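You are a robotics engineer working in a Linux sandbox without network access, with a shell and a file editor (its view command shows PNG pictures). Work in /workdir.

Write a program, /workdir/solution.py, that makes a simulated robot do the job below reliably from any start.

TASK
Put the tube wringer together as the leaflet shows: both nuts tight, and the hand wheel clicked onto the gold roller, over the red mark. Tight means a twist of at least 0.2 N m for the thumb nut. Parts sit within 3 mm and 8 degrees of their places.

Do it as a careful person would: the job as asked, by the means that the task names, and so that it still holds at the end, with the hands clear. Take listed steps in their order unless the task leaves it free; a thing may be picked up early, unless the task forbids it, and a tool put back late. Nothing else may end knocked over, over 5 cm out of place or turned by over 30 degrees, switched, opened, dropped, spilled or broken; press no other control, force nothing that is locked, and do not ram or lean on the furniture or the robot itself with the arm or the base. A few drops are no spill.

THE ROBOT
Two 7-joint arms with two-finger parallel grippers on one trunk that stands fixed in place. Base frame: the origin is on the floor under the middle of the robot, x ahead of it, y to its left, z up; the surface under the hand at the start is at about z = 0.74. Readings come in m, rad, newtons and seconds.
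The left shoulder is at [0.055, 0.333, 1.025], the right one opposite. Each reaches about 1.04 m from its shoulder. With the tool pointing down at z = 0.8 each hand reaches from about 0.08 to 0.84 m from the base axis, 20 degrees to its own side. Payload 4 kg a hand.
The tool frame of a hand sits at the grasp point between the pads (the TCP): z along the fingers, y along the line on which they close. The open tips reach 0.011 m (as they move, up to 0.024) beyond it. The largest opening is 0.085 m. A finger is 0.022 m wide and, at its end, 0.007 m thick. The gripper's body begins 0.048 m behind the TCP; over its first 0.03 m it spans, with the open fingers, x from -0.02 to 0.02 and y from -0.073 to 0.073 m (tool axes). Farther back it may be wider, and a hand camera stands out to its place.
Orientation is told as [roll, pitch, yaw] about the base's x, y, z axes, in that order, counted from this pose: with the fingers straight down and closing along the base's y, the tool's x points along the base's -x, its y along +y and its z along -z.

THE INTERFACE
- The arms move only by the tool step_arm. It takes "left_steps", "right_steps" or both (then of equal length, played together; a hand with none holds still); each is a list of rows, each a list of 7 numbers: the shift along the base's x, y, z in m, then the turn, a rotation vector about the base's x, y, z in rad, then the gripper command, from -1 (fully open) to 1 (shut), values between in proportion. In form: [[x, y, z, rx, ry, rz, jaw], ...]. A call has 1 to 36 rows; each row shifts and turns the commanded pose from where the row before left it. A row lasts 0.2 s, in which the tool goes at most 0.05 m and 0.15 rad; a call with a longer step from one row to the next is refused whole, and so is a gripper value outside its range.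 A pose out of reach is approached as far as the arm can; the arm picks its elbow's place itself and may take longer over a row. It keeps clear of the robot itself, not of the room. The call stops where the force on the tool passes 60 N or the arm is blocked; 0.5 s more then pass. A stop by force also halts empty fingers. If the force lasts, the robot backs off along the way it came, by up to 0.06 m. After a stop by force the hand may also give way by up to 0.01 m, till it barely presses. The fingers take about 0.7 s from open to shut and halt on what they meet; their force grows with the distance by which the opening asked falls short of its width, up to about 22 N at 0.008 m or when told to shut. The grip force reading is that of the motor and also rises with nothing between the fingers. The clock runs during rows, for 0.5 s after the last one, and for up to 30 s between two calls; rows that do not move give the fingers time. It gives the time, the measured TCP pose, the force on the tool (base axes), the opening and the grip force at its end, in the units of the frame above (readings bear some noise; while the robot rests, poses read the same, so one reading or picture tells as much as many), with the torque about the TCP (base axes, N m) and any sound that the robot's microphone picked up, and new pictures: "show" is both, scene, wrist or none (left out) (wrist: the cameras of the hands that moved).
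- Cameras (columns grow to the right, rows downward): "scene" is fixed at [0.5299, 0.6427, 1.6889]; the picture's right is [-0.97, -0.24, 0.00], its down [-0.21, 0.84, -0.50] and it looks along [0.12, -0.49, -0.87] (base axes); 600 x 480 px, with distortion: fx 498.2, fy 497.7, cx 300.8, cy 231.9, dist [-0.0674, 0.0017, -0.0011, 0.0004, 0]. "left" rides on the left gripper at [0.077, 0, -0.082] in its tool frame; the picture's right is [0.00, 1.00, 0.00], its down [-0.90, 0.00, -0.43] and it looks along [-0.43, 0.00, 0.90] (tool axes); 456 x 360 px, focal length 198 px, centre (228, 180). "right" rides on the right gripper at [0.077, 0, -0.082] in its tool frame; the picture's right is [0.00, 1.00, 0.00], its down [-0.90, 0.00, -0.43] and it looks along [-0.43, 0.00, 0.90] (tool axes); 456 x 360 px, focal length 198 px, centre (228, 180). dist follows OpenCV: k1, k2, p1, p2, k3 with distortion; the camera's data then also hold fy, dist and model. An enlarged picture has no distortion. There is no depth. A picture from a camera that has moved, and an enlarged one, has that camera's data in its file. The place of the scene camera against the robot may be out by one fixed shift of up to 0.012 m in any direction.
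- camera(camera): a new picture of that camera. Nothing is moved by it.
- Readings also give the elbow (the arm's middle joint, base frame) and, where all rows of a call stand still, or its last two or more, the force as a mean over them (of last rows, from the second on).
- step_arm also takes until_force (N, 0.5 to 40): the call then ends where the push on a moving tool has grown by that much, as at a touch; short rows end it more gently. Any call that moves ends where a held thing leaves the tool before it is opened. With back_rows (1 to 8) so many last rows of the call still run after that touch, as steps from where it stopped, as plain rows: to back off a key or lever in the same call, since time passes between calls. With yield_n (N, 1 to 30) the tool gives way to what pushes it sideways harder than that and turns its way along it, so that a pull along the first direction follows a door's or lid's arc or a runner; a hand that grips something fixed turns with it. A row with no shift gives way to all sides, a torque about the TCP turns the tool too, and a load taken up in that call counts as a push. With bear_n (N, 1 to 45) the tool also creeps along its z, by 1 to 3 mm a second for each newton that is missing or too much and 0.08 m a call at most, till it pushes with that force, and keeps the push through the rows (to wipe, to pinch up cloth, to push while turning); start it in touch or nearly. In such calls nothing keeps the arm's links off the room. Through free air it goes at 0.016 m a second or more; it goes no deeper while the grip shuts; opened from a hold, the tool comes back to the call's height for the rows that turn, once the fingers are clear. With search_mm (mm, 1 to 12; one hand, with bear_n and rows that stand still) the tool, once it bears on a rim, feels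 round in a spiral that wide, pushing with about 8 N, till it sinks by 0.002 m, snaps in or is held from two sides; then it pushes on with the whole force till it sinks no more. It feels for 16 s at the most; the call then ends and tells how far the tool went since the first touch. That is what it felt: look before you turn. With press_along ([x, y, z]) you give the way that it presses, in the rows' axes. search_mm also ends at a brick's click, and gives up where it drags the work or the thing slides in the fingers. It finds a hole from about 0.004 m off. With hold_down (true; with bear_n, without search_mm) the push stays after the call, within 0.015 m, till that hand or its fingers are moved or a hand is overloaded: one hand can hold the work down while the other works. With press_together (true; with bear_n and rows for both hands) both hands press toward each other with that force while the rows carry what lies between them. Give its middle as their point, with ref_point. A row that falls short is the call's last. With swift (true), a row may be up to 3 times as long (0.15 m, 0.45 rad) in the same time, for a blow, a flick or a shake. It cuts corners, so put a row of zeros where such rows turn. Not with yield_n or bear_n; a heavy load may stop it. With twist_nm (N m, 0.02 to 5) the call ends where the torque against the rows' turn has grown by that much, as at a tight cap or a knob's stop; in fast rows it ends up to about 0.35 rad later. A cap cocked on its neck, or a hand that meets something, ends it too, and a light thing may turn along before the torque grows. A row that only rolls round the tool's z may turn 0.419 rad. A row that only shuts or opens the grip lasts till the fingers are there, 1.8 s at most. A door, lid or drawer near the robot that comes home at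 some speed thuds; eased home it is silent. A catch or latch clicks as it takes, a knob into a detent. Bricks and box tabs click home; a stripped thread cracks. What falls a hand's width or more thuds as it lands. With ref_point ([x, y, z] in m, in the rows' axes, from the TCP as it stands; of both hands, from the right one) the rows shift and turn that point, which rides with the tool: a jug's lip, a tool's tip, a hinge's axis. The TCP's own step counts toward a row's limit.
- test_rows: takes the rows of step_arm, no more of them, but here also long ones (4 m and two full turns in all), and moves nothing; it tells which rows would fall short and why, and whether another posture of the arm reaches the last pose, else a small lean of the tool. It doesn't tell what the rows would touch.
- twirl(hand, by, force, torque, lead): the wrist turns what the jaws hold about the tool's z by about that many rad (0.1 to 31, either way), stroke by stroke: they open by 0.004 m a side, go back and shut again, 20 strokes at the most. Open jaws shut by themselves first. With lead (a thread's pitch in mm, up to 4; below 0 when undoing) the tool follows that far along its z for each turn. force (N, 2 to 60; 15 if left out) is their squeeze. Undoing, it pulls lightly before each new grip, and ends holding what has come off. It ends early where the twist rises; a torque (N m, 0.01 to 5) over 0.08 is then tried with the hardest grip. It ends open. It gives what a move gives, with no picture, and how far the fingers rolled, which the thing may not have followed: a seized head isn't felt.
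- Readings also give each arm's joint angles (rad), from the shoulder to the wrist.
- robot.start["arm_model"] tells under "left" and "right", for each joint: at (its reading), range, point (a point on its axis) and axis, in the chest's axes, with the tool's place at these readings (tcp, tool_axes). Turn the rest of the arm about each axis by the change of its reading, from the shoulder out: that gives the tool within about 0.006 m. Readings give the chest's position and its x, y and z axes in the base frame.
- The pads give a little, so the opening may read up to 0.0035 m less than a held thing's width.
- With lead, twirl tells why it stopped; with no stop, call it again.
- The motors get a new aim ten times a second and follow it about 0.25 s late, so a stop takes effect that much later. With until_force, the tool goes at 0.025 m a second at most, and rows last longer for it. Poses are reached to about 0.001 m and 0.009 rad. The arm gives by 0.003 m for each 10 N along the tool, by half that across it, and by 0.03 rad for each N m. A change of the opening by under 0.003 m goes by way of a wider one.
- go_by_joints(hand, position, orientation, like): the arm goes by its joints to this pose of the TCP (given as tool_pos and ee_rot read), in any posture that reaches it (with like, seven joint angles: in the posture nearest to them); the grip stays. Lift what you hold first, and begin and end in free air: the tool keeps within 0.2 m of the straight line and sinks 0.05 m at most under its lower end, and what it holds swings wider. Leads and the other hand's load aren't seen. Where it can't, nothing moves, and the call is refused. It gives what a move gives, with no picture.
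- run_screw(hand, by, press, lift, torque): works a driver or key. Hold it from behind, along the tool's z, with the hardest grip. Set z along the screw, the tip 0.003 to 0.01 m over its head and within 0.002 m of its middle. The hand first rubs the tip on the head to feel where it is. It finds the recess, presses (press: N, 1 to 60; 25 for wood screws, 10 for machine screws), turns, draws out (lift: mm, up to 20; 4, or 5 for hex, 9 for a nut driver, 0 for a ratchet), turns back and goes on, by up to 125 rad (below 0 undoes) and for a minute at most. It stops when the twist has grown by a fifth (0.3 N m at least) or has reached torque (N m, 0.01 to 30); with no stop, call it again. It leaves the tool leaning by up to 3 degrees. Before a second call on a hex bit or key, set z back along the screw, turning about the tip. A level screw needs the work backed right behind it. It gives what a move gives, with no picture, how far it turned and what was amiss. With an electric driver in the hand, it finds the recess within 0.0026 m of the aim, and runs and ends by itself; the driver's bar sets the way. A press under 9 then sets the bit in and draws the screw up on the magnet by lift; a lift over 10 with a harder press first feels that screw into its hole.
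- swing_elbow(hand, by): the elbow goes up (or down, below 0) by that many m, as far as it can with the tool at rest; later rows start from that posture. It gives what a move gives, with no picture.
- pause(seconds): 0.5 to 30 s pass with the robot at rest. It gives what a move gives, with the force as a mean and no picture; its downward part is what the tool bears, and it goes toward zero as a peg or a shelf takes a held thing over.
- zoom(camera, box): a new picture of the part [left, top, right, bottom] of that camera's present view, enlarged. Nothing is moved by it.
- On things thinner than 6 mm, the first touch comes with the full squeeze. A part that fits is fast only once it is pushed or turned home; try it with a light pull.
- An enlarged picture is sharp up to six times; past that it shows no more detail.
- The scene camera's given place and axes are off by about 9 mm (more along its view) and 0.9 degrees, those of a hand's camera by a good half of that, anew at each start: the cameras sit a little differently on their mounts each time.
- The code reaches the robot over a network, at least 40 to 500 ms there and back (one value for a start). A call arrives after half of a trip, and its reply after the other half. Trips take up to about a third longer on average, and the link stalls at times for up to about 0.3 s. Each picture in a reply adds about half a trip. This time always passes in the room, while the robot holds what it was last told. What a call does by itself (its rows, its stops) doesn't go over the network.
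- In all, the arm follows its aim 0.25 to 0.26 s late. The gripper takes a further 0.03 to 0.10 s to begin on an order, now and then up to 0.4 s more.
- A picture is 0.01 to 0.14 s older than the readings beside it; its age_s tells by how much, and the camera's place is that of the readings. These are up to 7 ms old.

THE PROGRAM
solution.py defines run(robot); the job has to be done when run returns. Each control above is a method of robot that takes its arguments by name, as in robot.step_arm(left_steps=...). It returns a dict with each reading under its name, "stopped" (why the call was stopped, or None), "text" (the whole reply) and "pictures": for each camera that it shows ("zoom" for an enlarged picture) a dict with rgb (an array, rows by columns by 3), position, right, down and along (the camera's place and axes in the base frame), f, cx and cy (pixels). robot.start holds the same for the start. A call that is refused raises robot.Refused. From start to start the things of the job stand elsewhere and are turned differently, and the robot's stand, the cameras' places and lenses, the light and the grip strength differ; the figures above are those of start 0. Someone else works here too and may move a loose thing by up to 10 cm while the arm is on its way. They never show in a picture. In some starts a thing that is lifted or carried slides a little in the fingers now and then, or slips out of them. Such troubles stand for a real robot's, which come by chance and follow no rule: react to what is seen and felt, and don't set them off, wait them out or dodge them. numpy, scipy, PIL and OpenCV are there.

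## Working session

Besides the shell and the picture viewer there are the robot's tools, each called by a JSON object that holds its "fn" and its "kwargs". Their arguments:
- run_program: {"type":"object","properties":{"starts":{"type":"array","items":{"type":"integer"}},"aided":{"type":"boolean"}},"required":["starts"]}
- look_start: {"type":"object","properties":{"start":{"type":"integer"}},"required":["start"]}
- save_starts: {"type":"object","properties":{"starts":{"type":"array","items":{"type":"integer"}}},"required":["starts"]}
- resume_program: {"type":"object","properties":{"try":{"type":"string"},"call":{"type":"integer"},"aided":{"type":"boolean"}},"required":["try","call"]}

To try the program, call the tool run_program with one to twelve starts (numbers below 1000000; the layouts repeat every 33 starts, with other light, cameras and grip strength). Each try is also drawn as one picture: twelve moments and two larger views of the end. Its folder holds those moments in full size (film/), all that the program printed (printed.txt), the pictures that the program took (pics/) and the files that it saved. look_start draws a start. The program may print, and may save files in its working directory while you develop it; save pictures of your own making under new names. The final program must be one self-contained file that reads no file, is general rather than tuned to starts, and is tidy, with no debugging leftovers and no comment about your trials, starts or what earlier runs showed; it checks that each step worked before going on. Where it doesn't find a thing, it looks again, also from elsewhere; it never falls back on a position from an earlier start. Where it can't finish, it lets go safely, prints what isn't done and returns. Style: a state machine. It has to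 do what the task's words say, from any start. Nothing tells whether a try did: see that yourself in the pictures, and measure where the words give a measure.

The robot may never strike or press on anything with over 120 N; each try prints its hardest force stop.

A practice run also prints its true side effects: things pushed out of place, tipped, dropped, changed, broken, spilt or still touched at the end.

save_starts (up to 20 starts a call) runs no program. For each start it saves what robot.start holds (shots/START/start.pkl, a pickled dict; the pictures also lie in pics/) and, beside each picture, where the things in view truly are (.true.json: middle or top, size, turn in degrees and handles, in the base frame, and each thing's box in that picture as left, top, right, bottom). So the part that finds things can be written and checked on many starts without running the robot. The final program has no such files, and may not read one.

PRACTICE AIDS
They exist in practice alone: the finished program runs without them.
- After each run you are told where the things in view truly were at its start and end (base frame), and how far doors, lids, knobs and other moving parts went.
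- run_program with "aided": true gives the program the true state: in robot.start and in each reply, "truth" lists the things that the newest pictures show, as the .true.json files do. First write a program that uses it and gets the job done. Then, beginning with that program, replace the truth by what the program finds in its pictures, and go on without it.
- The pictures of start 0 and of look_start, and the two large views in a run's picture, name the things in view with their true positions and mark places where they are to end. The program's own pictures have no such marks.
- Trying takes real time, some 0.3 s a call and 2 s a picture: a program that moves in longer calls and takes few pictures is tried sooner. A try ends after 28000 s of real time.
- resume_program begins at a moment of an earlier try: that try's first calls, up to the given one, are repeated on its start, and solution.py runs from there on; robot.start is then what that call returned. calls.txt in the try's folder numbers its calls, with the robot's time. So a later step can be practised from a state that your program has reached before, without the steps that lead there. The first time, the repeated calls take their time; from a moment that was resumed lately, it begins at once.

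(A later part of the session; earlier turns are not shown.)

```bash
cd /workdir && cat src/30_vision.py
```

```text
# ---------------------------------------------------------------- seeing

class Camera:
    """Corrections to the given place of a camera: a shift in the room and a twist on its mount."""

    def __init__(self):
        self.shift = np.zeros(3)
        self.mount = np.zeros(6)


class View:
    """One picture, and the known things (shape, pose) that may hide a part in it."""

    def __init__(self, picture, camera, screens=()):
        self.rgb = np.ascontiguousarray(picture["rgb"])
        self.f, self.centre = picture["f"], np.array([picture["cx"], picture["cy"]]) - 0.5
        if picture.get("dist") is not None:
            K = np.array([[self.f, 0, self.centre[0]], [0, picture["fy"], self.centre[1]], [0, 0, 1]])
            self.rgb = cv2.undistort(self.rgb, K, np.array(picture["dist"], float))
        axes = np.array([picture["right"], picture["down"], picture["along"]]).T
        self.given = pose(picture["position"], Rotation.from_matrix(axes).as_matrix())
        self.camera, self.screens = camera, list(screens)
        self.size = np.array(self.rgb.shape[1::-1])
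        self.tones = cv2.GaussianBlur(255 * ((self.rgb.astype(np.float32) + 4) / 259) ** 0.6, (0, 0), 0.9)

    @property
    def pose(self):
        return shifted(self.given, self.camera.shift) @ twist(self.camera.mount)

    @property
    def eye(self):
        return self.pose[:3, 3]

    def project(self, P):
        q = carry(inverse(self.pose), P)
        return self.centre + self.f * q[..., :2] / np.maximum(q[..., 2:], 1e-4)

    def shows(self, P):
        uv = self.project(P)
        seen = ((uv > 3) & (uv < self.size - 4)).all(axis=1)
        for shape, T in self.screens:
            back = inverse(T)
            seen[seen] = ~shape.hides(carry(back, P[seen]), carry(back, self.eye), skin=-0.4 * MM)
        return seen

    def pixel_size(self, point):
        return max(carry(inverse(self.pose), point)[2], 0.02) / self.f


def sample(image, uv):
    uv = uv.astype(np.float32)
    return cv2.remap(image, uv[..., 0], uv[..., 1], cv2.INTER_LINEAR, borderMode=cv2.BORDER_REPLICATE)


def edges_across(view, uv, normal, reach):
    """For each point, the offsets and strengths of the three likeliest edges along its normal."""
    steps = np.arange(-reach - 2, reach + 3)
    track = uv[:, None] + steps[None, :, None] * normal[:, None]
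    aside = (normal[:, ::-1] * [-2, 2])[:, None]
    profile = sum(sample(view.tones, track + k * aside) for k in (-1, 0, 1)) / 3
    slope = np.linalg.norm(profile[:, 2:] - profile[:, :-2], axis=2) / 2
    before, here, after = slope[:, :-2], slope[:, 1:-1], slope[:, 2:]
    peak = (here >= before) & (here > after)
    offset = steps[2:-2] + peak * 0.5 * (before - after) / np.minimum(before - 2 * here + after, -1e-6)
    strength = peak * here ** 2 / (here ** 2 + 16)
    best = np.argsort(-strength * np.exp(-0.5 * (offset / reach) ** 2), axis=1)[:, :3]
    return np.take_along_axis(offset, best, 1), np.take_along_axis(strength, best, 1)


def match_outline(view, shape, T, blur):
    """Edges near the shape's outline, in units of the blur, and how the outline moves with pose and mount."""
    P, D = shape.outline(carry(inverse(T), view.eye))
    seen = view.shows(carry(T, P))
    P, D = P[seen], D[seen]
    uv = view.project(carry(T, P))
    run = view.project(carry(T, P + D * MM)) - uv
    size = view.pixel_size(T[:3, 3])
    long = np.linalg.norm(run, axis=1) > 0.25 * MM / size
    if long.sum() < 8:
        return None
    P, uv, normal = P[long], uv[long], unit(run[long])[:, ::-1] * [-1, 1]
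    width = max(blur / size, 1.1)
    offset, strength = edges_across(view, uv, normal, int(2 * width + 3))
    to_camera = inverse(view.pose) @ T
    q = carry(to_camera, P)
    g = np.column_stack([normal * view.f, -((uv - view.centre) * normal).sum(1)]) / q[:, 2:]
    a = g @ to_camera[:3, :3]
    return offset / width, strength, np.hstack([a, np.cross(P, a), -g, -np.cross(q, g)]) / width


def refine(views, shape, T, spread, blur=2 * MM, calibrate=False):
    """Fits the shape's outline to the edges in the views.

    spread: how far the pose may be off, as three shifts and three turns in the shape's own axes.
    Returns the pose and the share of the outline that lies on edges.
    """
    camera, start, support = views[0].camera, T, 0.0
    stiffness = 1 / np.maximum(np.r_[spread, np.repeat([6 * MM, 0.012], 3) * calibrate], 1e-7) ** 2
    finest = 0.25 * MM
    blurs = np.geomspace(blur, finest, 2 + int(2.5 * np.log(blur / finest)))
    for width in [blur, *blurs, finest]:
        matches = [m for m in (match_outline(view, shape, T, width) for view in views) if m]
        if not matches:
            return start, 0.0
        offset, strength, J = (np.vstack(column) for column in zip(*matches))
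        moved = inverse(start) @ T
        drift = np.r_[moved[:3, 3], turn_vector(moved[:3, :3]), camera.mount * calibrate]
        step = np.zeros(12)
        for _ in range(5):
            weight = strength * np.exp(-0.5 * (offset - (J @ step)[:, None]) ** 2)
            support = weight.max(axis=1).mean()
            weight /= 4 * (weight.sum(axis=1, keepdims=True) + 0.2)
            step = np.linalg.solve((J.T * weight.sum(1)) @ J + np.diag(stiffness),
                                   J.T @ (weight * offset).sum(1) - stiffness * drift)
        T = T @ twist(step[:6])
        if calibrate:
            camera.mount = camera.mount + step[6:]
    return T, support


class Plan:
    """A view laid out on a level plane, as maps of edge directions and of one colour."""

    def __init__(self, view, tint, height, centre, half, cell):
        self.view, self.height, self.cell = view, height, cell
        self.half = int(half / cell)
        self.origin = np.asarray(centre[:2]) - self.half * cell
        n = 2 * self.half + 1
        grid = np.dstack([*np.meshgrid(*(self.origin[:, None] + cell * np.arange(n))), np.full((n, n), height)])
        uv = view.project(grid)
        rough = grid[::4, ::4]
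        shown = view.shows(rough.reshape(-1, 3)).reshape(rough.shape[:2]).astype(np.float32)
        self.shown = cv2.resize(shown, None, fx=4, fy=4, interpolation=cv2.INTER_NEAREST)[:n, :n]
        smooth = max(0.3, 0.4 * cell / view.pixel_size(np.r_[centre[:2], height]))
        tones = sample(cv2.GaussianBlur(view.tones, (0, 0), smooth), uv)
        gx, gy = (cv2.Sobel(tones, cv2.CV_32F, *d) / 8 for d in ((1, 0), (0, 1)))
        xx, yy, xy = (gx * gx).sum(2), (gy * gy).sum(2), (gx * gy).sum(2)
        self.edges = np.dstack([yy - xx, -2 * xy]) * (self.shown / (xx + yy + 40))[..., None]
        self.colour = sample(tint(*cv2.split(cv2.GaussianBlur(view.rgb.astype(np.float32), (0, 0), 0.7))), uv)

    def stencils(self, shape, T, half):
        """What the shape at this pose leaves in the maps: edge directions, and inside against surroundings."""
        eye, n = self.view.eye, 2 * half + 1

        def cells(P):
            P = carry(T, P)
            P = eye + (P - eye) * ((self.height - eye[2]) / (P[:, 2] - eye[2]))[:, None]
            return (P[:, :2] - T[:2, 3]) / self.cell + half

        P, D = shape.outline(carry(inverse(T), eye))
        at = cells(P)
        run = cells(P + D * self.cell) - at
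        weight, angle = np.linalg.norm(run, axis=1), 2 * np.arctan2(run[:, 1], run[:, 0])
        col, row = np.clip(np.round(at).astype(int), 0, n - 1).T
        edges, inside = np.zeros((n, n, 2), np.float32), np.zeros((n, n), np.uint8)
        np.add.at(edges, (row, col), np.c_[np.cos(angle), np.sin(angle)] * (weight / weight.sum())[:, None])
        cv2.fillConvexPoly(inside, cv2.convexHull(np.round(cells(shape.coloured)).astype(np.int32)), 1)
        around = cv2.dilate(inside, np.ones((9, 9), np.uint8)) - cv2.dilate(inside, np.ones((3, 3), np.uint8))
        return edges, (inside / inside.sum() - around / max(around.sum(), 1)).astype(np.float32)


def search(view, shape, tint, rests, centre, radius, count=3):
    """The likeliest poses of a shape near a point, best first, as (score, pose).

    rests: the poses to try, all at one height; only their place on the table is changed.
    """
    height, cell = rests[0][2, 3] + (rests[0][:3, :3] @ shape.coloured.mean(0))[2], shape.cell
    half = int(1.4 * shape.reach / cell) + 6
    tiles = int(np.ceil(radius / (70 * cell)))
    step = int(radius / tiles / cell) + 1
    plan = Plan(view, tint, height, centre, (tiles * step + half + 1) * cell, cell)
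    found = []
    for i, j in itertools.product(range(1 - tiles, tiles, 2), repeat=2):
        middle = plan.half + np.array([i, j]) * step
        window = tuple(slice(m - step - half, m + step + half + 1) for m in middle[::-1])
        shown = plan.shown[window][half:-half, half:-half]
        if not shown.any():
            continue
        scores = []
        for rest in rests:
            edges, inside = plan.stencils(shape, shifted(rest, np.r_[plan.origin + middle * cell, 0]), half)
            scores.append(cv2.matchTemplate(plan.edges[window], edges, cv2.TM_CCORR)
                          + 0.4 * np.tanh(cv2.matchTemplate(plan.colour[window], inside, cv2.TM_CCORR)))
        which, score = np.argmax(scores, axis=0), np.max(scores, axis=0) * shown
        for row, col in np.argwhere((score == cv2.dilate(score, np.ones((9, 9)))) & (score > 0.2)):
            place = plan.origin + (middle - step + [col, row]) * cell
            found.append((float(score[row, col]), shifted(rests[which[row, col]], np.r_[place, 0])))
    return distinct(found, 0.6 * shape.reach)[:count]


def distinct(found, gap):
    kept = []
    for score, T in sorted(found, key=lambda entry: -entry[0]):
        if all(np.linalg.norm(T[:3, 3] - other[:3, 3]) > gap for _, other in kept):
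            kept.append((score, T))
    return kept
```

```bash
cd /workdir && cat src/40_arm.py src/50_kinds.py
```

```text
# ---------------------------------------------------------------- an arm

DOWN = np.diag([-1.0, 1.0, -1.0])
LENS = pose((0.0768, 0, -0.081), np.array([[0, -0.9026, -0.4305], [1, 0, 0], [0, -0.4305, 0.9026]]))
FULL_OPENING = 0.085
UPPER_ARM, FOREARM, HAND = 0.4208, 0.3143, 0.3095
FARTHEST_WRIST = 0.727
WRIST_MARGIN = 0.55


class Trouble(Exception):
    """A step did not go as meant."""


def tool_rotation(yaw, lean=np.zeros(3)):
    return turn(lean) @ turn(Z * yaw) @ DOWN


def yaw_and_lean(T):
    lean = unit(np.cross(-Z, T[:3, 2])) * np.arccos(np.clip(-T[2, 2], -1, 1))
    return yaw_of(turn(-lean) @ T[:3, :3] @ DOWN), lean


class Arm:
    def __init__(self, robot, side):
        self.robot, self.side = robot, side
        model, chest = robot.start["arm_model"][side], np.array(robot.start["chest position"])
        self.shoulder = chest + np.r_[model["point"][0][:2], model["point"][1][2]]
        self.hand_sign = np.sign(np.dot(model["axis"][6], model["tool_axes"][2]))
        self.camera, self.offsets = Camera(), []
        self.frame = None
        self.opening = FULL_OPENING
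        self.load = None
        self.read(robot.start)

    # readings

    def read(self, reply):
        def value(name):
            return np.array(reply[f"{self.side}_{name}"], float)

        self.pose = pose(value("tool_pos"), Rotation.from_euler("xyz", value("ee_rot")).as_matrix() @ DOWN)
        self.width, self.joints = float(value("width")), value("joint angles")
        self.force, self.text, self.stopped = value("ft_force"), reply["text"], reply["stopped"]

    def call(self, control, **arguments):
        try:
            self.read(getattr(self.robot, control)(**arguments))
        except self.robot.Refused as refusal:
            raise Trouble(f"{control} was refused: {refusal}") from refusal
        if self.load is not None and self.width < self.load - 5 * MM:
            self.load = None
            raise Trouble("the part left the fingers")

    # reach

    def to_wrist(self, T):
        return T[:3, 3] - HAND * T[:3, 2] - self.shoulder

    def bearing(self, T):
        return np.arctan2(*self.to_wrist(T)[1::-1])

    def winding(self, T):
        """How far the hand is turned from the wrist's stop, between 0 and a full turn."""
        return (yaw_and_lean(T)[0] - self.bearing(T)) % (2 * np.pi)

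    def stretch(self, T):
        """Above 0 where the wrist is too far away or too sharply bent."""
        out = self.to_wrist(T)
        far = np.linalg.norm(out)
        if far > FARTHEST_WRIST:
            return far - FARTHEST_WRIST
        droop = np.arccos(np.clip((far ** 2 + FOREARM ** 2 - UPPER_ARM ** 2) / (2 * far * FOREARM), -1, 1))
        forearm = turn(unit(np.cross(Z, out)) * droop) @ unit(out)
        bend = np.arccos(np.clip(forearm @ T[:3, 2], -1, 1))
        return max(far - FARTHEST_WRIST, 0.28 - far, 0.1 * (bend - 1.93))

    def strain(self, T):
        """How awkward a pose is for this arm; infinite where it can't take it."""
        stretch, spare = self.stretch(T), np.pi - abs(self.winding(T) - np.pi)
        if stretch > 0 or spare < WRIST_MARGIN:
            return np.inf
        return (np.linalg.norm(yaw_and_lean(T)[1]) + 8 * max(stretch + 0.025, 0) + 0.6 * max(1.1 - spare, 0))

    def leaned(self, T, pivot=None, least=0.0):
        """The pose, leaned about a point toward the shoulder as far as it takes to reach it."""
        pivot = T[:3, 3] if pivot is None else pivot
        axis = unit(np.cross(pivot - self.shoulder, Z))
        for angle in np.arange(least, 0.9, 0.02):
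            tilted = pose(pivot, turn(axis * angle)) @ shifted(T, -pivot)
            if self.stretch(tilted) < -0.005:
                break
        return tilted

    # moves

    def jaw(self):
        return float(1 - 2 * np.clip(self.opening, 0, FULL_OPENING) / FULL_OPENING)

    def step(self, rows, **options):
        self.call("step_arm", **{f"{self.side}_steps": [[*map(float, row), self.jaw()] for row in rows]}, **options)

    def rows_through(self, goals, stride):
        """Rows through these poses that turn the hand the way round that the wrist allows."""
        here, rows = self.pose, []
        yaw, lean = yaw_and_lean(here)
        wound = self.bearing(here) + np.pi - self.hand_sign * self.joints[6]
        yaw = wound + wrap(yaw - wound)
        for goal in goals:
            goal_yaw, goal_lean = yaw_and_lean(goal)
            change = wrap(goal_yaw - yaw)
            if abs(change) > 0.1:
                change = self.bearing(goal) + self.winding(goal) - yaw
            shift = goal[:3, 3] - here[:3, 3]
            n = 1 + int(max(np.linalg.norm(shift) / stride, np.hypot(change, np.linalg.norm(goal_lean - lean)) / 0.125))
            turns = [tool_rotation(yaw + change * k, lean + (goal_lean - lean) * k) for k in np.linspace(0, 1, n + 1)]
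            rows += [np.r_[shift / n, turn_vector(b @ a.T)] for a, b in zip(turns, turns[1:])]
            here, yaw, lean = goal, yaw + change, goal_lean
        return rows

    def miss(self, goal):
        """How far the fingers are from a pose, in m; a turn counts by its effect 50 mm away."""
        return max(np.linalg.norm(goal[:3, 3] - self.pose[:3, 3]),
                   0.05 * np.linalg.norm(turn_vector(goal[:3, :3] @ self.pose[:3, :3].T)))

    def move(self, *goals, stride=0.04):
        rows = self.rows_through(goals, stride)
        for first in range(0, len(rows), 36):
            self.step(rows[first:first + 36])
            if self.stopped or "out of reach" in self.text:
                break
        if self.stopped:
            raise Trouble(f"the arm was stopped: {self.stopped}")
        if self.miss(goals[-1]) > 8 * MM:
            raise Trouble("the arm fell short")

    def settle(self, goal, tolerance):
        for _ in range(6):
            if self.miss(goal) < tolerance:
                return
            self.move(goal, stride=0.01)

    def feel(self, goal, force, stride=2 * MM, **options):
        """Moves toward a pose till something pushes back; tells whether something did."""
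        self.step(self.rows_through([goal], max(stride, self.miss(goal) / 34)), until_force=force, **options)
        return bool(self.stopped)

    def grip(self, opening):
        self.opening, self.load = opening, None
        self.step([np.zeros(6)])

    def park(self):
        """Up and to its own side, with the elbow high and the wrist in the middle of its range."""
        out = np.sign(self.shoulder[1])
        spot = self.shoulder + [0.33, 0.14 * out, 0.06]
        if self.pose[2, 3] < spot[2] - 0.08:
            self.move(self.leaned(shifted(self.pose, Z * (spot[2] - 0.08 - self.pose[2, 3]))))
        self.call("go_by_joints", hand=self.side, position=spot.tolist(), orientation=[0, 0, float(np.pi)],
                  like=[-0.4 * out * self.hand_sign, 0.2, 0, 1.6, 0, 1.3, 0])

    # pictures

    def look(self, points=None, screens=()):
        """A view from this hand's camera, enlarged to hold these points."""
        if points is None:
            picture = self.robot.camera(camera=self.side)["pictures"][self.side]
        else:
            picture = self.robot.zoom(camera=self.side, box=self.box_around(points))["pictures"]["zoom"]
        view = View(picture, self.camera, screens)
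        self.offsets.append((self.pose @ LENS)[:3, 3] - view.given[:3, 3])
        if self.frame is None:
            self.camera.shift = np.median(self.offsets, axis=0)
        view.tool = shifted(view.given, self.camera.shift) @ inverse(LENS)
        view.screens.append((gripper_shape(self.width), view.tool))
        return view

    def box_around(self, points):
        start = self.robot.start["pictures"][self.side]
        size = np.array(start["rgb"].shape[1::-1])
        q = carry(inverse(self.pose @ LENS @ twist(self.camera.mount)), points)
        uv = np.clip([start["cx"], start["cy"]] + start["f"] * q[:, :2] / np.maximum(q[:, 2:], 0.02), 0, size)
        half = size / 2 * np.clip((np.ptp(uv, axis=0) / size).max(), 1 / 6, 1)
        middle = np.clip((uv.min(axis=0) + uv.max(axis=0)) / 2, half, size - half)
        return [int(round(v)) for v in (*(middle - half), *(middle + half))]

    def viewpoint(self, target, distance, yaw, lean):
        """A pose from which the camera sees the target in the part of its picture that the fingers leave free."""
        sight = np.array([-np.sin(0.15), 0, np.cos(0.15)])
        R = tool_rotation(yaw)
        return self.leaned(pose(target - R @ (sight * distance + LENS[:3, 3]), R), target, lean)


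# ---------------------------------------------------------------- the parts, and how each is held

STAND = Shape([Box((-60, 60), (-40, 40), (0, 8))])
STAND_HEIGHT = 8 * MM


def spins(axis, degrees):
    return [pose(rotation=turn(axis * np.radians(angle))) for angle in degrees]


def grasps(width, contact, floor, leans, across=Y):
    """Poses of the tool on a part: pads centred on the contact, no corner of them below the floor (mm)."""
    found = []
    for lean, flip in itertools.product(np.radians(leans), (0, np.pi)):
        R = turn(across * lean) @ turn(Z * (flip + np.arctan2(-across[0], across[1]))) @ DOWN
        bite = min(9, (contact[2] - floor - 11 * abs(np.sin(lean))) / np.cos(lean))
        found.append((width * MM, pose(np.array(contact) * MM - R[:, 2] * (tip_depth(width * MM) - bite * MM), R)))
    return found


@dataclass(eq=False)
class Kind:
    name: str
    shape: Shape
    tint: Callable
    height: float            # of its origin as it rests on the table
    period: float            # the least turn about the vertical that leaves it looking the same
    spin: np.ndarray         # the axis about which it is round, or zeros
    turns: list              # turns that make no difference to its use
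    grasps: list             # (opening, pose of the tool)
    on_stand: bool = False

    def rests(self, height):
        count = int(np.ceil(self.period * self.shape.reach / (3.5 * self.shape.cell))) or 1
        return [flat_pose(0, 0, TABLE + height, self.period * k / count) for k in range(count)]


NO_AXIS = np.zeros(3)
ROLLS = spins(X, range(-42, 43, 7))
HALF_TURNS = spins(Z, (0, 180))
ROLLER_GRASPS = grasps(25.4, (0, 0, 0), -7, (0,))

GOLD_ROLLER = Kind("gold roller", GOLD, yellowness, 12.9 * MM, 2 * np.pi, X, ROLLS, ROLLER_GRASPS, on_stand=True)
SILVER_ROLLER = Kind("silver roller", SILVER, greyness, 12.9 * MM, np.pi, X,
                     [a @ b for a in HALF_TURNS for b in ROLLS], ROLLER_GRASPS, on_stand=True)
PRESSURE_BLOCK = Kind("pressure block", BLOCK, blackness, 15 * MM, np.pi / 2, NO_AXIS, spins(Z, range(0, 360, 90)),
                      grasps(14, (0, 0, 9.5), 2.5, range(-36, 37, 6)))
WRINGER_BRIDGE = Kind("bridge", BRIDGE, blackness, 0, np.pi, NO_AXIS, HALF_TURNS,
                      grasps(13.5, (0, 0, 18), 11, range(-30, 31, 6))
                      + grasps(35.5, (0, 0, 18), 11, range(-30, 31, 6), across=X))
THUMB_NUT = Kind("thumb nut", NUT, yellowness, 7 * MM, 0, Z, spins(Z, range(0, 360, 15)),
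                 grasps(24.6, (0, 0, 2), -4, (0, 3, 6, 9, 14, 20, 26, 32, 38)))
HAND_WHEEL = Kind("hand wheel", WHEEL, redness, 20.8 * MM, 2 * np.pi, X, ROLLS,
                  grasps(41, (-2, 0, 0), -13, range(16, 49, 8)), on_stand=True)
KINDS = (GOLD_ROLLER, SILVER_ROLLER, PRESSURE_BLOCK, WRINGER_BRIDGE, THUMB_NUT, HAND_WHEEL)


@dataclass(eq=False)
class Step:
    kind: Kind
    place: tuple             # of the part's origin in the frame's axes, mm
    travel: tuple            # from its place back to where it first meets the frame, mm

    @property
    def seat(self):
        return pose(np.array(self.place) * MM)


STEPS = (
    Step(GOLD_ROLLER, (0, 0, 35.4), (0, 0, 60)),
    Step(SILVER_ROLLER, (0, 0, 61.4), (0, 0, 34)),
    *(Step(PRESSURE_BLOCK, (POST_X * s, 0, 81.4), (0, 0, 15.6)) for s in SIDES),
    Step(WRINGER_BRIDGE, (0, 0, 96.5), (0, 0, 19.5)),
    *(Step(THUMB_NUT, (POST_X * s, STUD_Y * s, 112.5), (0, 0, 10.5)) for s in SIDES),
    Step(HAND_WHEEL, (79, 0, 35.4), (15, 0, 0)),
)


@dataclass(eq=False)
class Part:
    kind: Kind
    pose: np.ndarray
    score: float


@functools.lru_cache(maxsize=None)
def hand_spheres(opening):
    """Spheres (centres, radii) in the tool's axes that cover the hand, with room to spare on all but the pads."""
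    gap, tip = opening / 2 / MM, tip_depth(opening) / MM
    spheres = [(83, 0, -92, 27), (58, -25, -165, 30), (58, 25, -165, 30)]
    spheres += [(0, 0, z, 46) for z in range(-115, -330, -35)]
    spheres += [(0, y, -66, 25) for y in np.linspace(-1, 1, 7) * (38 + 0.36 * gap)]
    for s in SIDES:
        spheres += [(x, s * (gap + y), tip - z, 0) for x in np.linspace(-11, 11, 6) for y in (0, 3.5, 7)
                    for z in (0, 4, 8, 14, 21, 28, 35)]
        spheres += [(x, s * (gap + y), tip - z, 13) for x in (-8, 8) for y, z in ((7, 47), (20, 51), (5, 60), (24, 62))]
    spheres = np.array(spheres) * MM
    return spheres[:, :3], spheres[:, 3]


def clearance(tool, opening, obstacles):
    centres, radii = hand_spheres(round(opening, 3))
    centres = carry(tool, centres)
    gap = (centres[:, 2] - TABLE - radii).min()
    for shape, T in obstacles:
        local = carry(inverse(T), centres)
        near = np.linalg.norm(local, axis=1) < shape.reach + radii + 0.015
        if near.any():
            gap = min(gap, (shape.distance(local[near]) - radii[near]).min())
    return gap


def backed(tool, distance):
    return shifted(tool, -distance * tool[:3, 2])
```

```bash
cd /workdir && cat src/60_job.py
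```

```text
# ---------------------------------------------------------------- the job

CARRY_HEIGHT = TABLE + 0.135
APPROACH = 0.045
SPARE_OPENING = 0.018
RELEASE_OPENING = 0.008
LEAFLET_FOOT, LEAFLET_HEIGHT = 0.16, 0.28
SURVEY_POINTS = ((0.25, -0.09), (0.25, 0.1), (0, 0.12), (0, -0.12), (-0.25, -0.11), (-0.25, 0.12))
MOST_TROUBLES = 14


def around(T, shape, margin):
    """Corners of a box round a shape at a pose, for framing it in a picture."""
    low, high = shape.corners.min(axis=0) - margin, shape.corners.max(axis=0) + margin
    return carry(T, np.array(list(itertools.product(*zip(low, high)))))


def patch(centre, radius):
    return np.array([[centre[0] + a * radius, centre[1] + b * radius, TABLE] for a in SIDES for b in SIDES])


@dataclass
class Grasp:
    cost: float
    arm: Arm
    width: float
    tool: np.ndarray         # in the part's axes


class Job:
    """Each state does one thing, checks it, and returns the next state."""

    def __init__(self, robot):
        self.robot = robot
        self.arms = [Arm(robot, side) for side in ("left", "right")]
        self.arm = None          # the arm that is out over the table
        self.frame = None
        self.done = []           # steps
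        self.loose = []          # parts on the table
        self.stands = []
        self.part = None
        self.grasp = None
        self.in_hand = None      # the part's pose in the tool's axes
        self.spot = None         # where the part is to be set down, to be gripped anew
        self.troubles = 0

    def run(self):
        state = self.start
        while state:
            try:
                state = state()
            except Trouble as trouble:
                print(f"Trouble: {trouble}")
                self.troubles += 1
                state = self.recover if self.troubles < MOST_TROUBLES else self.give_up

    @property
    def step(self):
        return next((step for step in STEPS if step not in self.done), None)

    # ------------------------------------------------------------ what stands where

    def frame_for(self, arm):
        return self.frame if arm.frame is None else arm.frame

    def assembly(self, arm):
        frame = self.frame_for(arm)
        return [(FRAME, frame)] + [(step.kind.shape, frame @ step.seat) for step in self.done]

    def obstacles(self, arm, without=None):
        return (self.assembly(arm) + [(STAND, T) for T in self.stands]
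                + [(part.kind.shape, part.pose) for part in self.loose if part is not without])

    def facing(self):
        """The frame's pose with its y pointing away from the robot."""
        return self.frame if self.frame[:2, 1] @ self.frame[:2, 3] > 0 else self.frame @ HALF_TURNS[1]

    def crowding(self, tool):
        """How far the hand reaches into the space behind the frame, where the leaflet leans."""
        centres, radii = hand_spheres(FULL_OPENING)
        _, y, z = carry(inverse(self.facing()) @ tool, centres).T
        depth = np.minimum(0.87 * (y - LEAFLET_FOOT) - 0.5 * z, LEAFLET_HEIGHT - z) + radii
        return max(depth[radii > 0.02].max(), 0)

    # ------------------------------------------------------------ getting about

    def use(self, arm):
        if self.arm not in (arm, None):
            self.arm.park()
        self.arm = arm

    def travel(self, goal, *further):
        """Up, across and down, clear of everything on the table."""
        arm = self.arm
        points = np.array([[0, 0, 0.026], [0.11, 0, -0.065]])
        if arm.load is not None:
            points = np.vstack([points, carry(self.in_hand, self.part.kind.shape.corners)])

        def lifted(T):
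            for _ in range(2):
                T = arm.leaned(shifted(T, Z * max(CARRY_HEIGHT - carry(T, points)[:, 2].min(), 0)))
            return T

        way = [goal] if arm.miss(goal) < 0.012 else [lifted(arm.pose), lifted(goal), goal]
        arm.move(*way, *further)

    def viewpoint(self, arm, target, distance, yaw):
        """A pose for viewing a target, leaned back till it is clear of things, as (cost, pose)."""
        for lean in np.arange(0, 0.8, 0.1):
            T = arm.viewpoint(target, distance, yaw, lean)
            if self.frame is None or (clearance(T, FULL_OPENING, self.obstacles(arm)) > 0.01 and not self.crowding(T)):
                return arm.strain(T), T
        return np.inf, None

    def look_over(self, target, distance, radius, yaws):
        """A view of the table round a point, with whichever hand gets there more easily."""
        options = [(*self.viewpoint(arm, target, distance, yaw), arm) for arm in self.arms for yaw in yaws]
        cost, T, arm = min(options, key=lambda option: option[0] + 0.3 * (option[2] is not self.arm))
        if cost == np.inf:
            return None
        self.use(arm)
        arm.opening = FULL_OPENING
        self.travel(T)
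        ring = circle(target, Z, radius, 1)[0]
        return arm.look(ring, [] if self.frame is None else self.assembly(arm))

    # ------------------------------------------------------------ finding the frame and the parts

    def start(self):
        for arm in self.arms:
            arm.park()
        return self.find_frame

    def frame_guesses(self):
        rests = [flat_pose(0, 0, TABLE, yaw) for yaw in np.arange(0, np.pi, np.pi / 30)]
        scene = View(self.robot.camera(camera="scene")["pictures"]["scene"], Camera())
        middle = scene.eye + scene.pose[:3, 2] * (TABLE - scene.eye[2]) / scene.pose[2, 2]
        yield from (T[:3, 3] for _, T in search(scene, FRAME, greenness, rests, middle, 0.45, 2))
        for target in ((0.55, 0, TABLE), (0.5, -0.4, TABLE), (0.5, 0.4, TABLE)):
            view = self.look_over(np.array(target), 0.48, 0.45, [np.pi])
            if view:
                yield from (T[:3, 3] for _, T in search(view, FRAME, greenness, rests, target, 0.4, 1))

    def find_frame(self):
        rests = [flat_pose(0, 0, TABLE, yaw) for yaw in np.arange(0, np.pi, np.pi / 45)]
        for guess in self.frame_guesses():
            view = self.look_over(guess, 0.36, 0.14, [np.pi])
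            for _, T in search(view, FRAME, greenness, rests, guess, 0.08, 1) if view else ():
                T, support = refine([view], FRAME, T, (0.01, 0.01, 0.005, 0.01, 0.01, 0.1), blur=4 * MM)
                if support > 0.5:
                    ends = [flat_pose(*T[:2, 3], TABLE, yaw_of(T) + half) for half in (0, np.pi)]
                    self.frame = max(ends, key=lambda end: red_mark_seen([view], end))
                    self.calibrate(self.arm)
                    return self.survey
        raise Trouble("the frame was not found")

    def calibrate(self, arm):
        """Views of the frame from several sides give both its pose and the camera's place on the hand."""
        self.use(arm)
        arm.opening = FULL_OPENING
        target, views = self.frame[:3, 3] + 0.045 * Z, []
        windings = (1.1, 2.5, 3.8, 5.2)
        for winding in windings if arm.winding(arm.pose) < np.pi else windings[::-1]:
            cost, T = self.viewpoint(arm, target, 0.22, np.arctan2(*(target - arm.shoulder)[1::-1]) + winding)
            if cost < np.inf:
                self.travel(T)
                views.append(arm.look(around(self.frame, FRAME, 0), self.assembly(arm)[1:]))
        if len(views) < 2:
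            raise Trouble(f"the {arm.side} hand gets no view of the frame")
        frame, support = refine(views, FRAME, self.frame, (0.01, 0.01, 0, 0, 0, 0.05), 7 * MM, calibrate=True)
        if support < 0.5:
            arm.camera.mount = np.zeros(6)
            raise Trouble("the views of the frame don't agree")
        self.frame = arm.frame = max((frame, frame @ HALF_TURNS[1]), key=lambda end: red_mark_seen(views, end))

    def wanted(self, kind):
        return sum(step.kind is kind and step not in self.done for step in STEPS)

    def spot_parts(self, view, kind, centre, radius):
        """Parts of a kind that a view shows near a point, best first."""
        heights = [kind.height + STAND_HEIGHT, kind.height] if kind.on_stand else [kind.height]
        parts = []
        for _, T in search(view, kind.shape, kind.tint, kind.rests(heights[0]), centre, radius):
            fits = []
            for height in heights:
                slid = shifted(T, (T[:3, 3] - view.eye) * (TABLE + height - T[2, 3]) / (T[2, 3] - view.eye[2]))
                fits.append(self.fit_part(view, kind, slid, 1.5 * kind.shape.cell))
            part = max(fits, key=lambda fit: fit.score)
            if FRAME.distance(carry(inverse(self.frame), part.pose[:3, 3])) > 0.012 and part.score > 0.45:
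                parts.append(part)
        return sorted(parts, key=lambda part: -part.score)

    def fit_part(self, view, kind, T, blur):
        spread = np.r_[0.005, 0.005, 0.002 * (view.tool is None), np.array([0, 0, 0.2]) * (1 - kind.spin)]
        T, support = refine([view], kind.shape, T, spread, blur)
        return Part(kind, T, likeness(view, kind, T, support))

    def survey(self):
        """Looks over the table round the frame and notes all loose parts."""
        sighted, facing = [], self.facing()
        for x, y in SURVEY_POINTS[::1 if self.arm.side == "right" else -1]:
            target = carry(facing, (x, y, 0))
            view = self.look_over(target, 0.38, 0.16, [yaw_of(facing) - np.pi / 2])
            for kind in filter(self.wanted, KINDS if view else ()):
                sighted += self.spot_parts(view, kind, target, 0.2)
        self.loose = []
        for part in sorted(sighted, key=lambda part: -part.score):
            apart = all(other.kind.shape.distance(carry(inverse(other.pose), part.pose[:3, 3])) > 0.008
                        for other in self.loose)
            if apart and sum(other.kind is part.kind for other in self.loose) < self.wanted(part.kind):
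                self.loose.append(part)
                if part.pose[2, 3] > TABLE + part.kind.height + STAND_HEIGHT / 2:
                    self.stands.append(flat_pose(*part.pose[:2, 3], TABLE, yaw_of(part.pose)))
        return self.choose

    # ------------------------------------------------------------ planning

    def pose_cost(self, arm, tool, opening, rise, obstacles):
        """The cost of working at a pose and of leaving it by this shift."""
        cost = max(arm.strain(tool), arm.strain(shifted(tool, rise)), arm.strain(backed(tool, APPROACH)))
        if cost == np.inf:
            return cost
        gap = min(clearance(T, opening, obstacles) for T in (tool, backed(tool, APPROACH / 2), backed(tool, APPROACH)))
        return cost + 60 * max(0.004 - gap, 0) + 15 * self.crowding(tool) if gap > 0.0005 else np.inf

    def best_turn(self, arm, kind, T, tool, opening, rise, obstacles):
        """Of the part's equivalent poses, the cheapest one to hold with this grasp, as (cost, pose)."""
        best = (np.inf, None)
        for option in sorted((T @ S for S in kind.turns), key=lambda option: arm.strain(option @ tool)):
            if arm.strain(option @ tool) >= best[0]:
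                break
            cost = self.pose_cost(arm, option @ tool, opening, rise, obstacles)
            if cost < best[0]:
                best = (cost, option)
        return best

    def plan_pick(self, arm, part, width, tool):
        return self.best_turn(arm, part.kind, part.pose, tool, width + SPARE_OPENING, 0.02 * Z,
                              self.obstacles(arm, part))

    def plan_place(self, arm, part, width, tool, spot):
        frame = self.frame_for(arm)
        goal = frame @ self.step.seat if spot is None else spot
        rise = frame[:3, :3] @ self.step.travel * MM + 0.006 * Z if spot is None else 0.02 * Z
        return self.best_turn(arm, part.kind, goal, tool, width + RELEASE_OPENING, rise, self.obstacles(arm, part))

    def plan(self, part, spot=None):
        """The best grasp with which one arm takes the part to its place, or to a spot on the table."""
        best = Grasp(np.inf, None, 0, None)
        for arm, (width, tool) in itertools.product(self.arms, part.kind.grasps):
            lean = np.linalg.norm(yaw_and_lean(tool)[1])
            cost = 0.2 * (arm is not self.arm) + 0.3 * (arm.frame is None) + 5 * width
            if part.kind is THUMB_NUT and spot is None:
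                cost += 10 * lean if lean < 0.17 else np.inf
            if cost + 2 * lean < best.cost:
                cost += self.plan_place(arm, part, width, tool, spot)[0]
            if cost + lean < best.cost:
                cost += self.plan_pick(arm, part, width, tool)[0]
                best = min(best, Grasp(cost, arm, width, tool), key=lambda grasp: grasp.cost)
        return best

    def free_spots(self, part):
        """Clear places on the table near the frame, as poses of the part."""
        others = self.obstacles(self.arm, part)
        spots = []
        for x, y in itertools.product(np.arange(-0.2, 0.21, 0.05), (-0.15, -0.11, 0, 0.1)):
            point = carry(self.frame, (x, y, part.kind.height))
            gap = min(shape.distance(carry(inverse(T), point)) for shape, T in others) - part.kind.shape.reach
            ease = min(arm.stretch(pose(point + 0.06 * Z, DOWN)) for arm in self.arms)
            if gap > 0.025 and ease < -0.02:
                spots.append((np.linalg.norm(point - part.pose[:3, 3]) - 3 * min(gap, 0.06), point))
        return [pose(point, self.frame[:3, :3]) for _, point in sorted(spots, key=lambda spot: spot[0])]

    def choose(self):
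        """Takes the next step of the leaflet and decides how its part gets there."""
        if self.step is None:
            return self.finish
        parts = [part for part in self.loose if part.kind is self.step.kind]
        if not parts:
            raise Trouble(f"no {self.step.kind.name} was seen")
        self.grasp, self.part = min(((self.plan(part), part) for part in parts), key=lambda pair: pair[0].cost)
        self.spot = None
        if self.grasp.cost > 2.0:
            self.plan_relay()
        if self.grasp.cost == np.inf:
            raise Trouble(f"no way to take the {self.part.kind.name} to its place")
        if self.grasp.arm.frame is None:
            self.calibrate(self.grasp.arm)
        self.use(self.grasp.arm)
        return self.approach

    def plan_relay(self):
        """Where a part can't go straight to its place, it is first set down where it can be gripped better."""
        part, lying, direct = self.part, self.part.pose, self.grasp.cost
        for spot in self.free_spots(part)[:8]:
            part.pose = spot
            onward = self.plan(part).cost
            part.pose = lying
            grasp = self.plan(part, spot) if onward < direct - 0.5 else None
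            if grasp and grasp.cost < np.inf:
                self.grasp, self.spot = grasp, spot
                return

    # ------------------------------------------------------------ picking

    def approach(self):
        """Goes over the part and makes sure where it lies now."""
        arm, part, grasp = self.arm, self.part, self.grasp
        kind = part.kind
        part.pose = self.plan_pick(arm, part, grasp.width, grasp.tool)[1]
        if part.pose is None:
            raise Trouble(f"no room to grip the {kind.name}")
        arm.opening = grasp.width + SPARE_OPENING
        self.travel(backed(part.pose @ grasp.tool, APPROACH))
        view = arm.look(around(part.pose, kind.shape, 0.012), self.assembly(arm))
        seen = self.fit_part(view, kind, part.pose, 3 * MM)
        if seen.score < 0.4:
            return self.find_again
        part.pose = seen.pose
        return self.pick

    def find_again(self):
        """The part is not where it was: looks round that place, then over the whole table."""
        part = self.part
        self.loose.remove(part)
        view = self.look_over(np.r_[part.pose[:2, 3], TABLE], 0.34, 0.16, [np.pi])
        for seen in self.spot_parts(view, part.kind, part.pose[:3, 3], 0.15) if view else ():
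            if all(np.linalg.norm(seen.pose[:3, 3] - other.pose[:3, 3]) > 0.015 for other in self.loose):
                self.loose.append(seen)
                break
        raise Trouble(f"the {part.kind.name} was not where it had been seen")

    def pick(self):
        arm, part, grasp = self.arm, self.part, self.grasp
        tool = part.pose @ grasp.tool
        arm.move(backed(tool, APPROACH - 0.005), backed(tool, 0.028), stride=0.015)
        if arm.feel(tool, 8, stride=5 * MM):
            raise Trouble(f"the fingers met something on the way to the {part.kind.name}")
        arm.settle(tool, 0.8 * MM)
        arm.grip(0)
        if not -4.5 * MM < arm.width - grasp.width < 2 * MM:
            arm.grip(grasp.width + SPARE_OPENING)
            raise Trouble(f"the fingers missed the {part.kind.name}")
        arm.load = grasp.width
        self.in_hand = centred(inverse(arm.pose) @ part.pose, grasp.tool)
        self.loose.remove(part)
        arm.move(shifted(arm.pose, 0.02 * Z), stride=0.01)
        return self.carry_over if self.spot is None else self.set_down

    def check_hold(self):
        """Measures how the part sits in the fingers."""
        arm, kind = self.arm, self.part.kind
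        view = arm.look(around(arm.pose @ self.in_hand, kind.shape, 0.005))
        axes = self.in_hand[:3, :3].T ** 2
        spread = np.r_[axes @ [1.5 * MM, 0.3 * MM, 0.4 * MM], axes @ [0.01, 0.03, 0.01] * (1 - kind.spin)]
        T, support = refine([view], kind.shape, view.tool @ self.in_hand, spread, 1.5 * MM)
        self.in_hand = inverse(view.tool) @ T

    def set_down(self):
        arm, part = self.arm, self.part
        goal = self.plan_place(arm, part, self.grasp.width, inverse(self.in_hand), self.spot)[1]
        tool = goal @ inverse(self.in_hand)
        self.travel(shifted(tool, 0.015 * Z))
        arm.feel(shifted(tool, -0.003 * Z), 3)
        part.pose = goal
        self.let_go()
        self.loose.append(part)
        return self.choose

    def let_go(self):
        self.arm.grip(self.grasp.width + RELEASE_OPENING)
        self.arm.move(backed(self.arm.pose, APPROACH), stride=0.015)

    # ------------------------------------------------------------ fitting

    def carry_over(self):
        arm, step = self.arm, self.step
        self.seat = self.plan_place(arm, self.part, self.grasp.width, inverse(self.in_hand), None)[1]
        if self.seat is None:
            raise Trouble(f"no room to fit the {step.kind.name}")
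        self.out = unit(arm.frame[:3, :3] @ step.travel)
        self.mouth = np.linalg.norm(step.travel) * MM
        self.travel(self.tool_at(self.mouth + 0.006))
        self.check_hold()
        return self.insert

    def tool_at(self, distance):
        """The tool's pose that holds the part this far out of its place."""
        return shifted(self.seat, self.out * distance) @ inverse(self.in_hand)

    def distance_out(self):
        return (self.arm.pose @ self.in_hand - self.seat)[:3, 3] @ self.out

    def insert(self):
        arm, step = self.arm, self.step
        for attempt in range(6):
            arm.move(self.tool_at(self.mouth + 0.002), stride=0.01)
            arm.settle(self.tool_at(self.mouth + 0.002), 0.5 * MM)
            arm.feel(self.tool_at(-0.003), 5)
            if self.distance_out() < self.mouth - 0.002:
                break
        else:
            raise Trouble(f"the {step.kind.name} does not go in")
        if step.kind is THUMB_NUT:
            return self.tighten
        if step.kind is HAND_WHEEL:
            return self.click_on
        self.let_go()
        self.done.append(step)
        return self.choose

    def tighten(self):
        arm = self.arm
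        arm.load = None
        for _ in range(3):
            arm.call("twirl", hand=arm.side, by=31, force=15, torque=0.35, lead=1.0)
            if "twist" in arm.text.lower():
                break
        self.let_go()
        self.done.append(self.step)
        return self.choose

    def click_on(self):
        arm = self.arm
        arm.feel(self.tool_at(-0.012), 25)
        self.let_go()
        self.done.append(self.step)
        return self.choose

    def recover(self):
        return None

    def give_up(self):
        return None

    def finish(self):
        self.arm.park()
        return None


def centred(in_hand, tool):
    """The part's pose in the tool's axes once the pads have squared it and pushed it to their middle."""
    meant = inverse(tool)
    pitch = turn_vector(in_hand[:3, :3] @ meant[:3, :3].T)[1]
    return pose((in_hand[0, 3], meant[1, 3], in_hand[2, 3]), turn(Y * pitch) @ meant[:3, :3])


def red_mark_seen(views, frame):
    """How red the place of the mark looks if the frame stands so."""
    points = carry(frame, np.array([(x, y, 8.3) for x in range(74, 97, 4) for y in range(-9, 10, 6)]) * MM)
    values = [np.zeros(1)]
    for view in views:
        seen = view.shows(points) & ~FRAME.hides(carry(inverse(frame), points), carry(inverse(frame), view.eye))
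        if seen.any():
            values.append(redness(*sample(view.rgb, view.project(points[seen])[None])[0].astype(float).T))
    return np.concatenate(values).mean()


def likeness(view, kind, T, support):
    return support


def run(robot):
    Job(robot).run()
```

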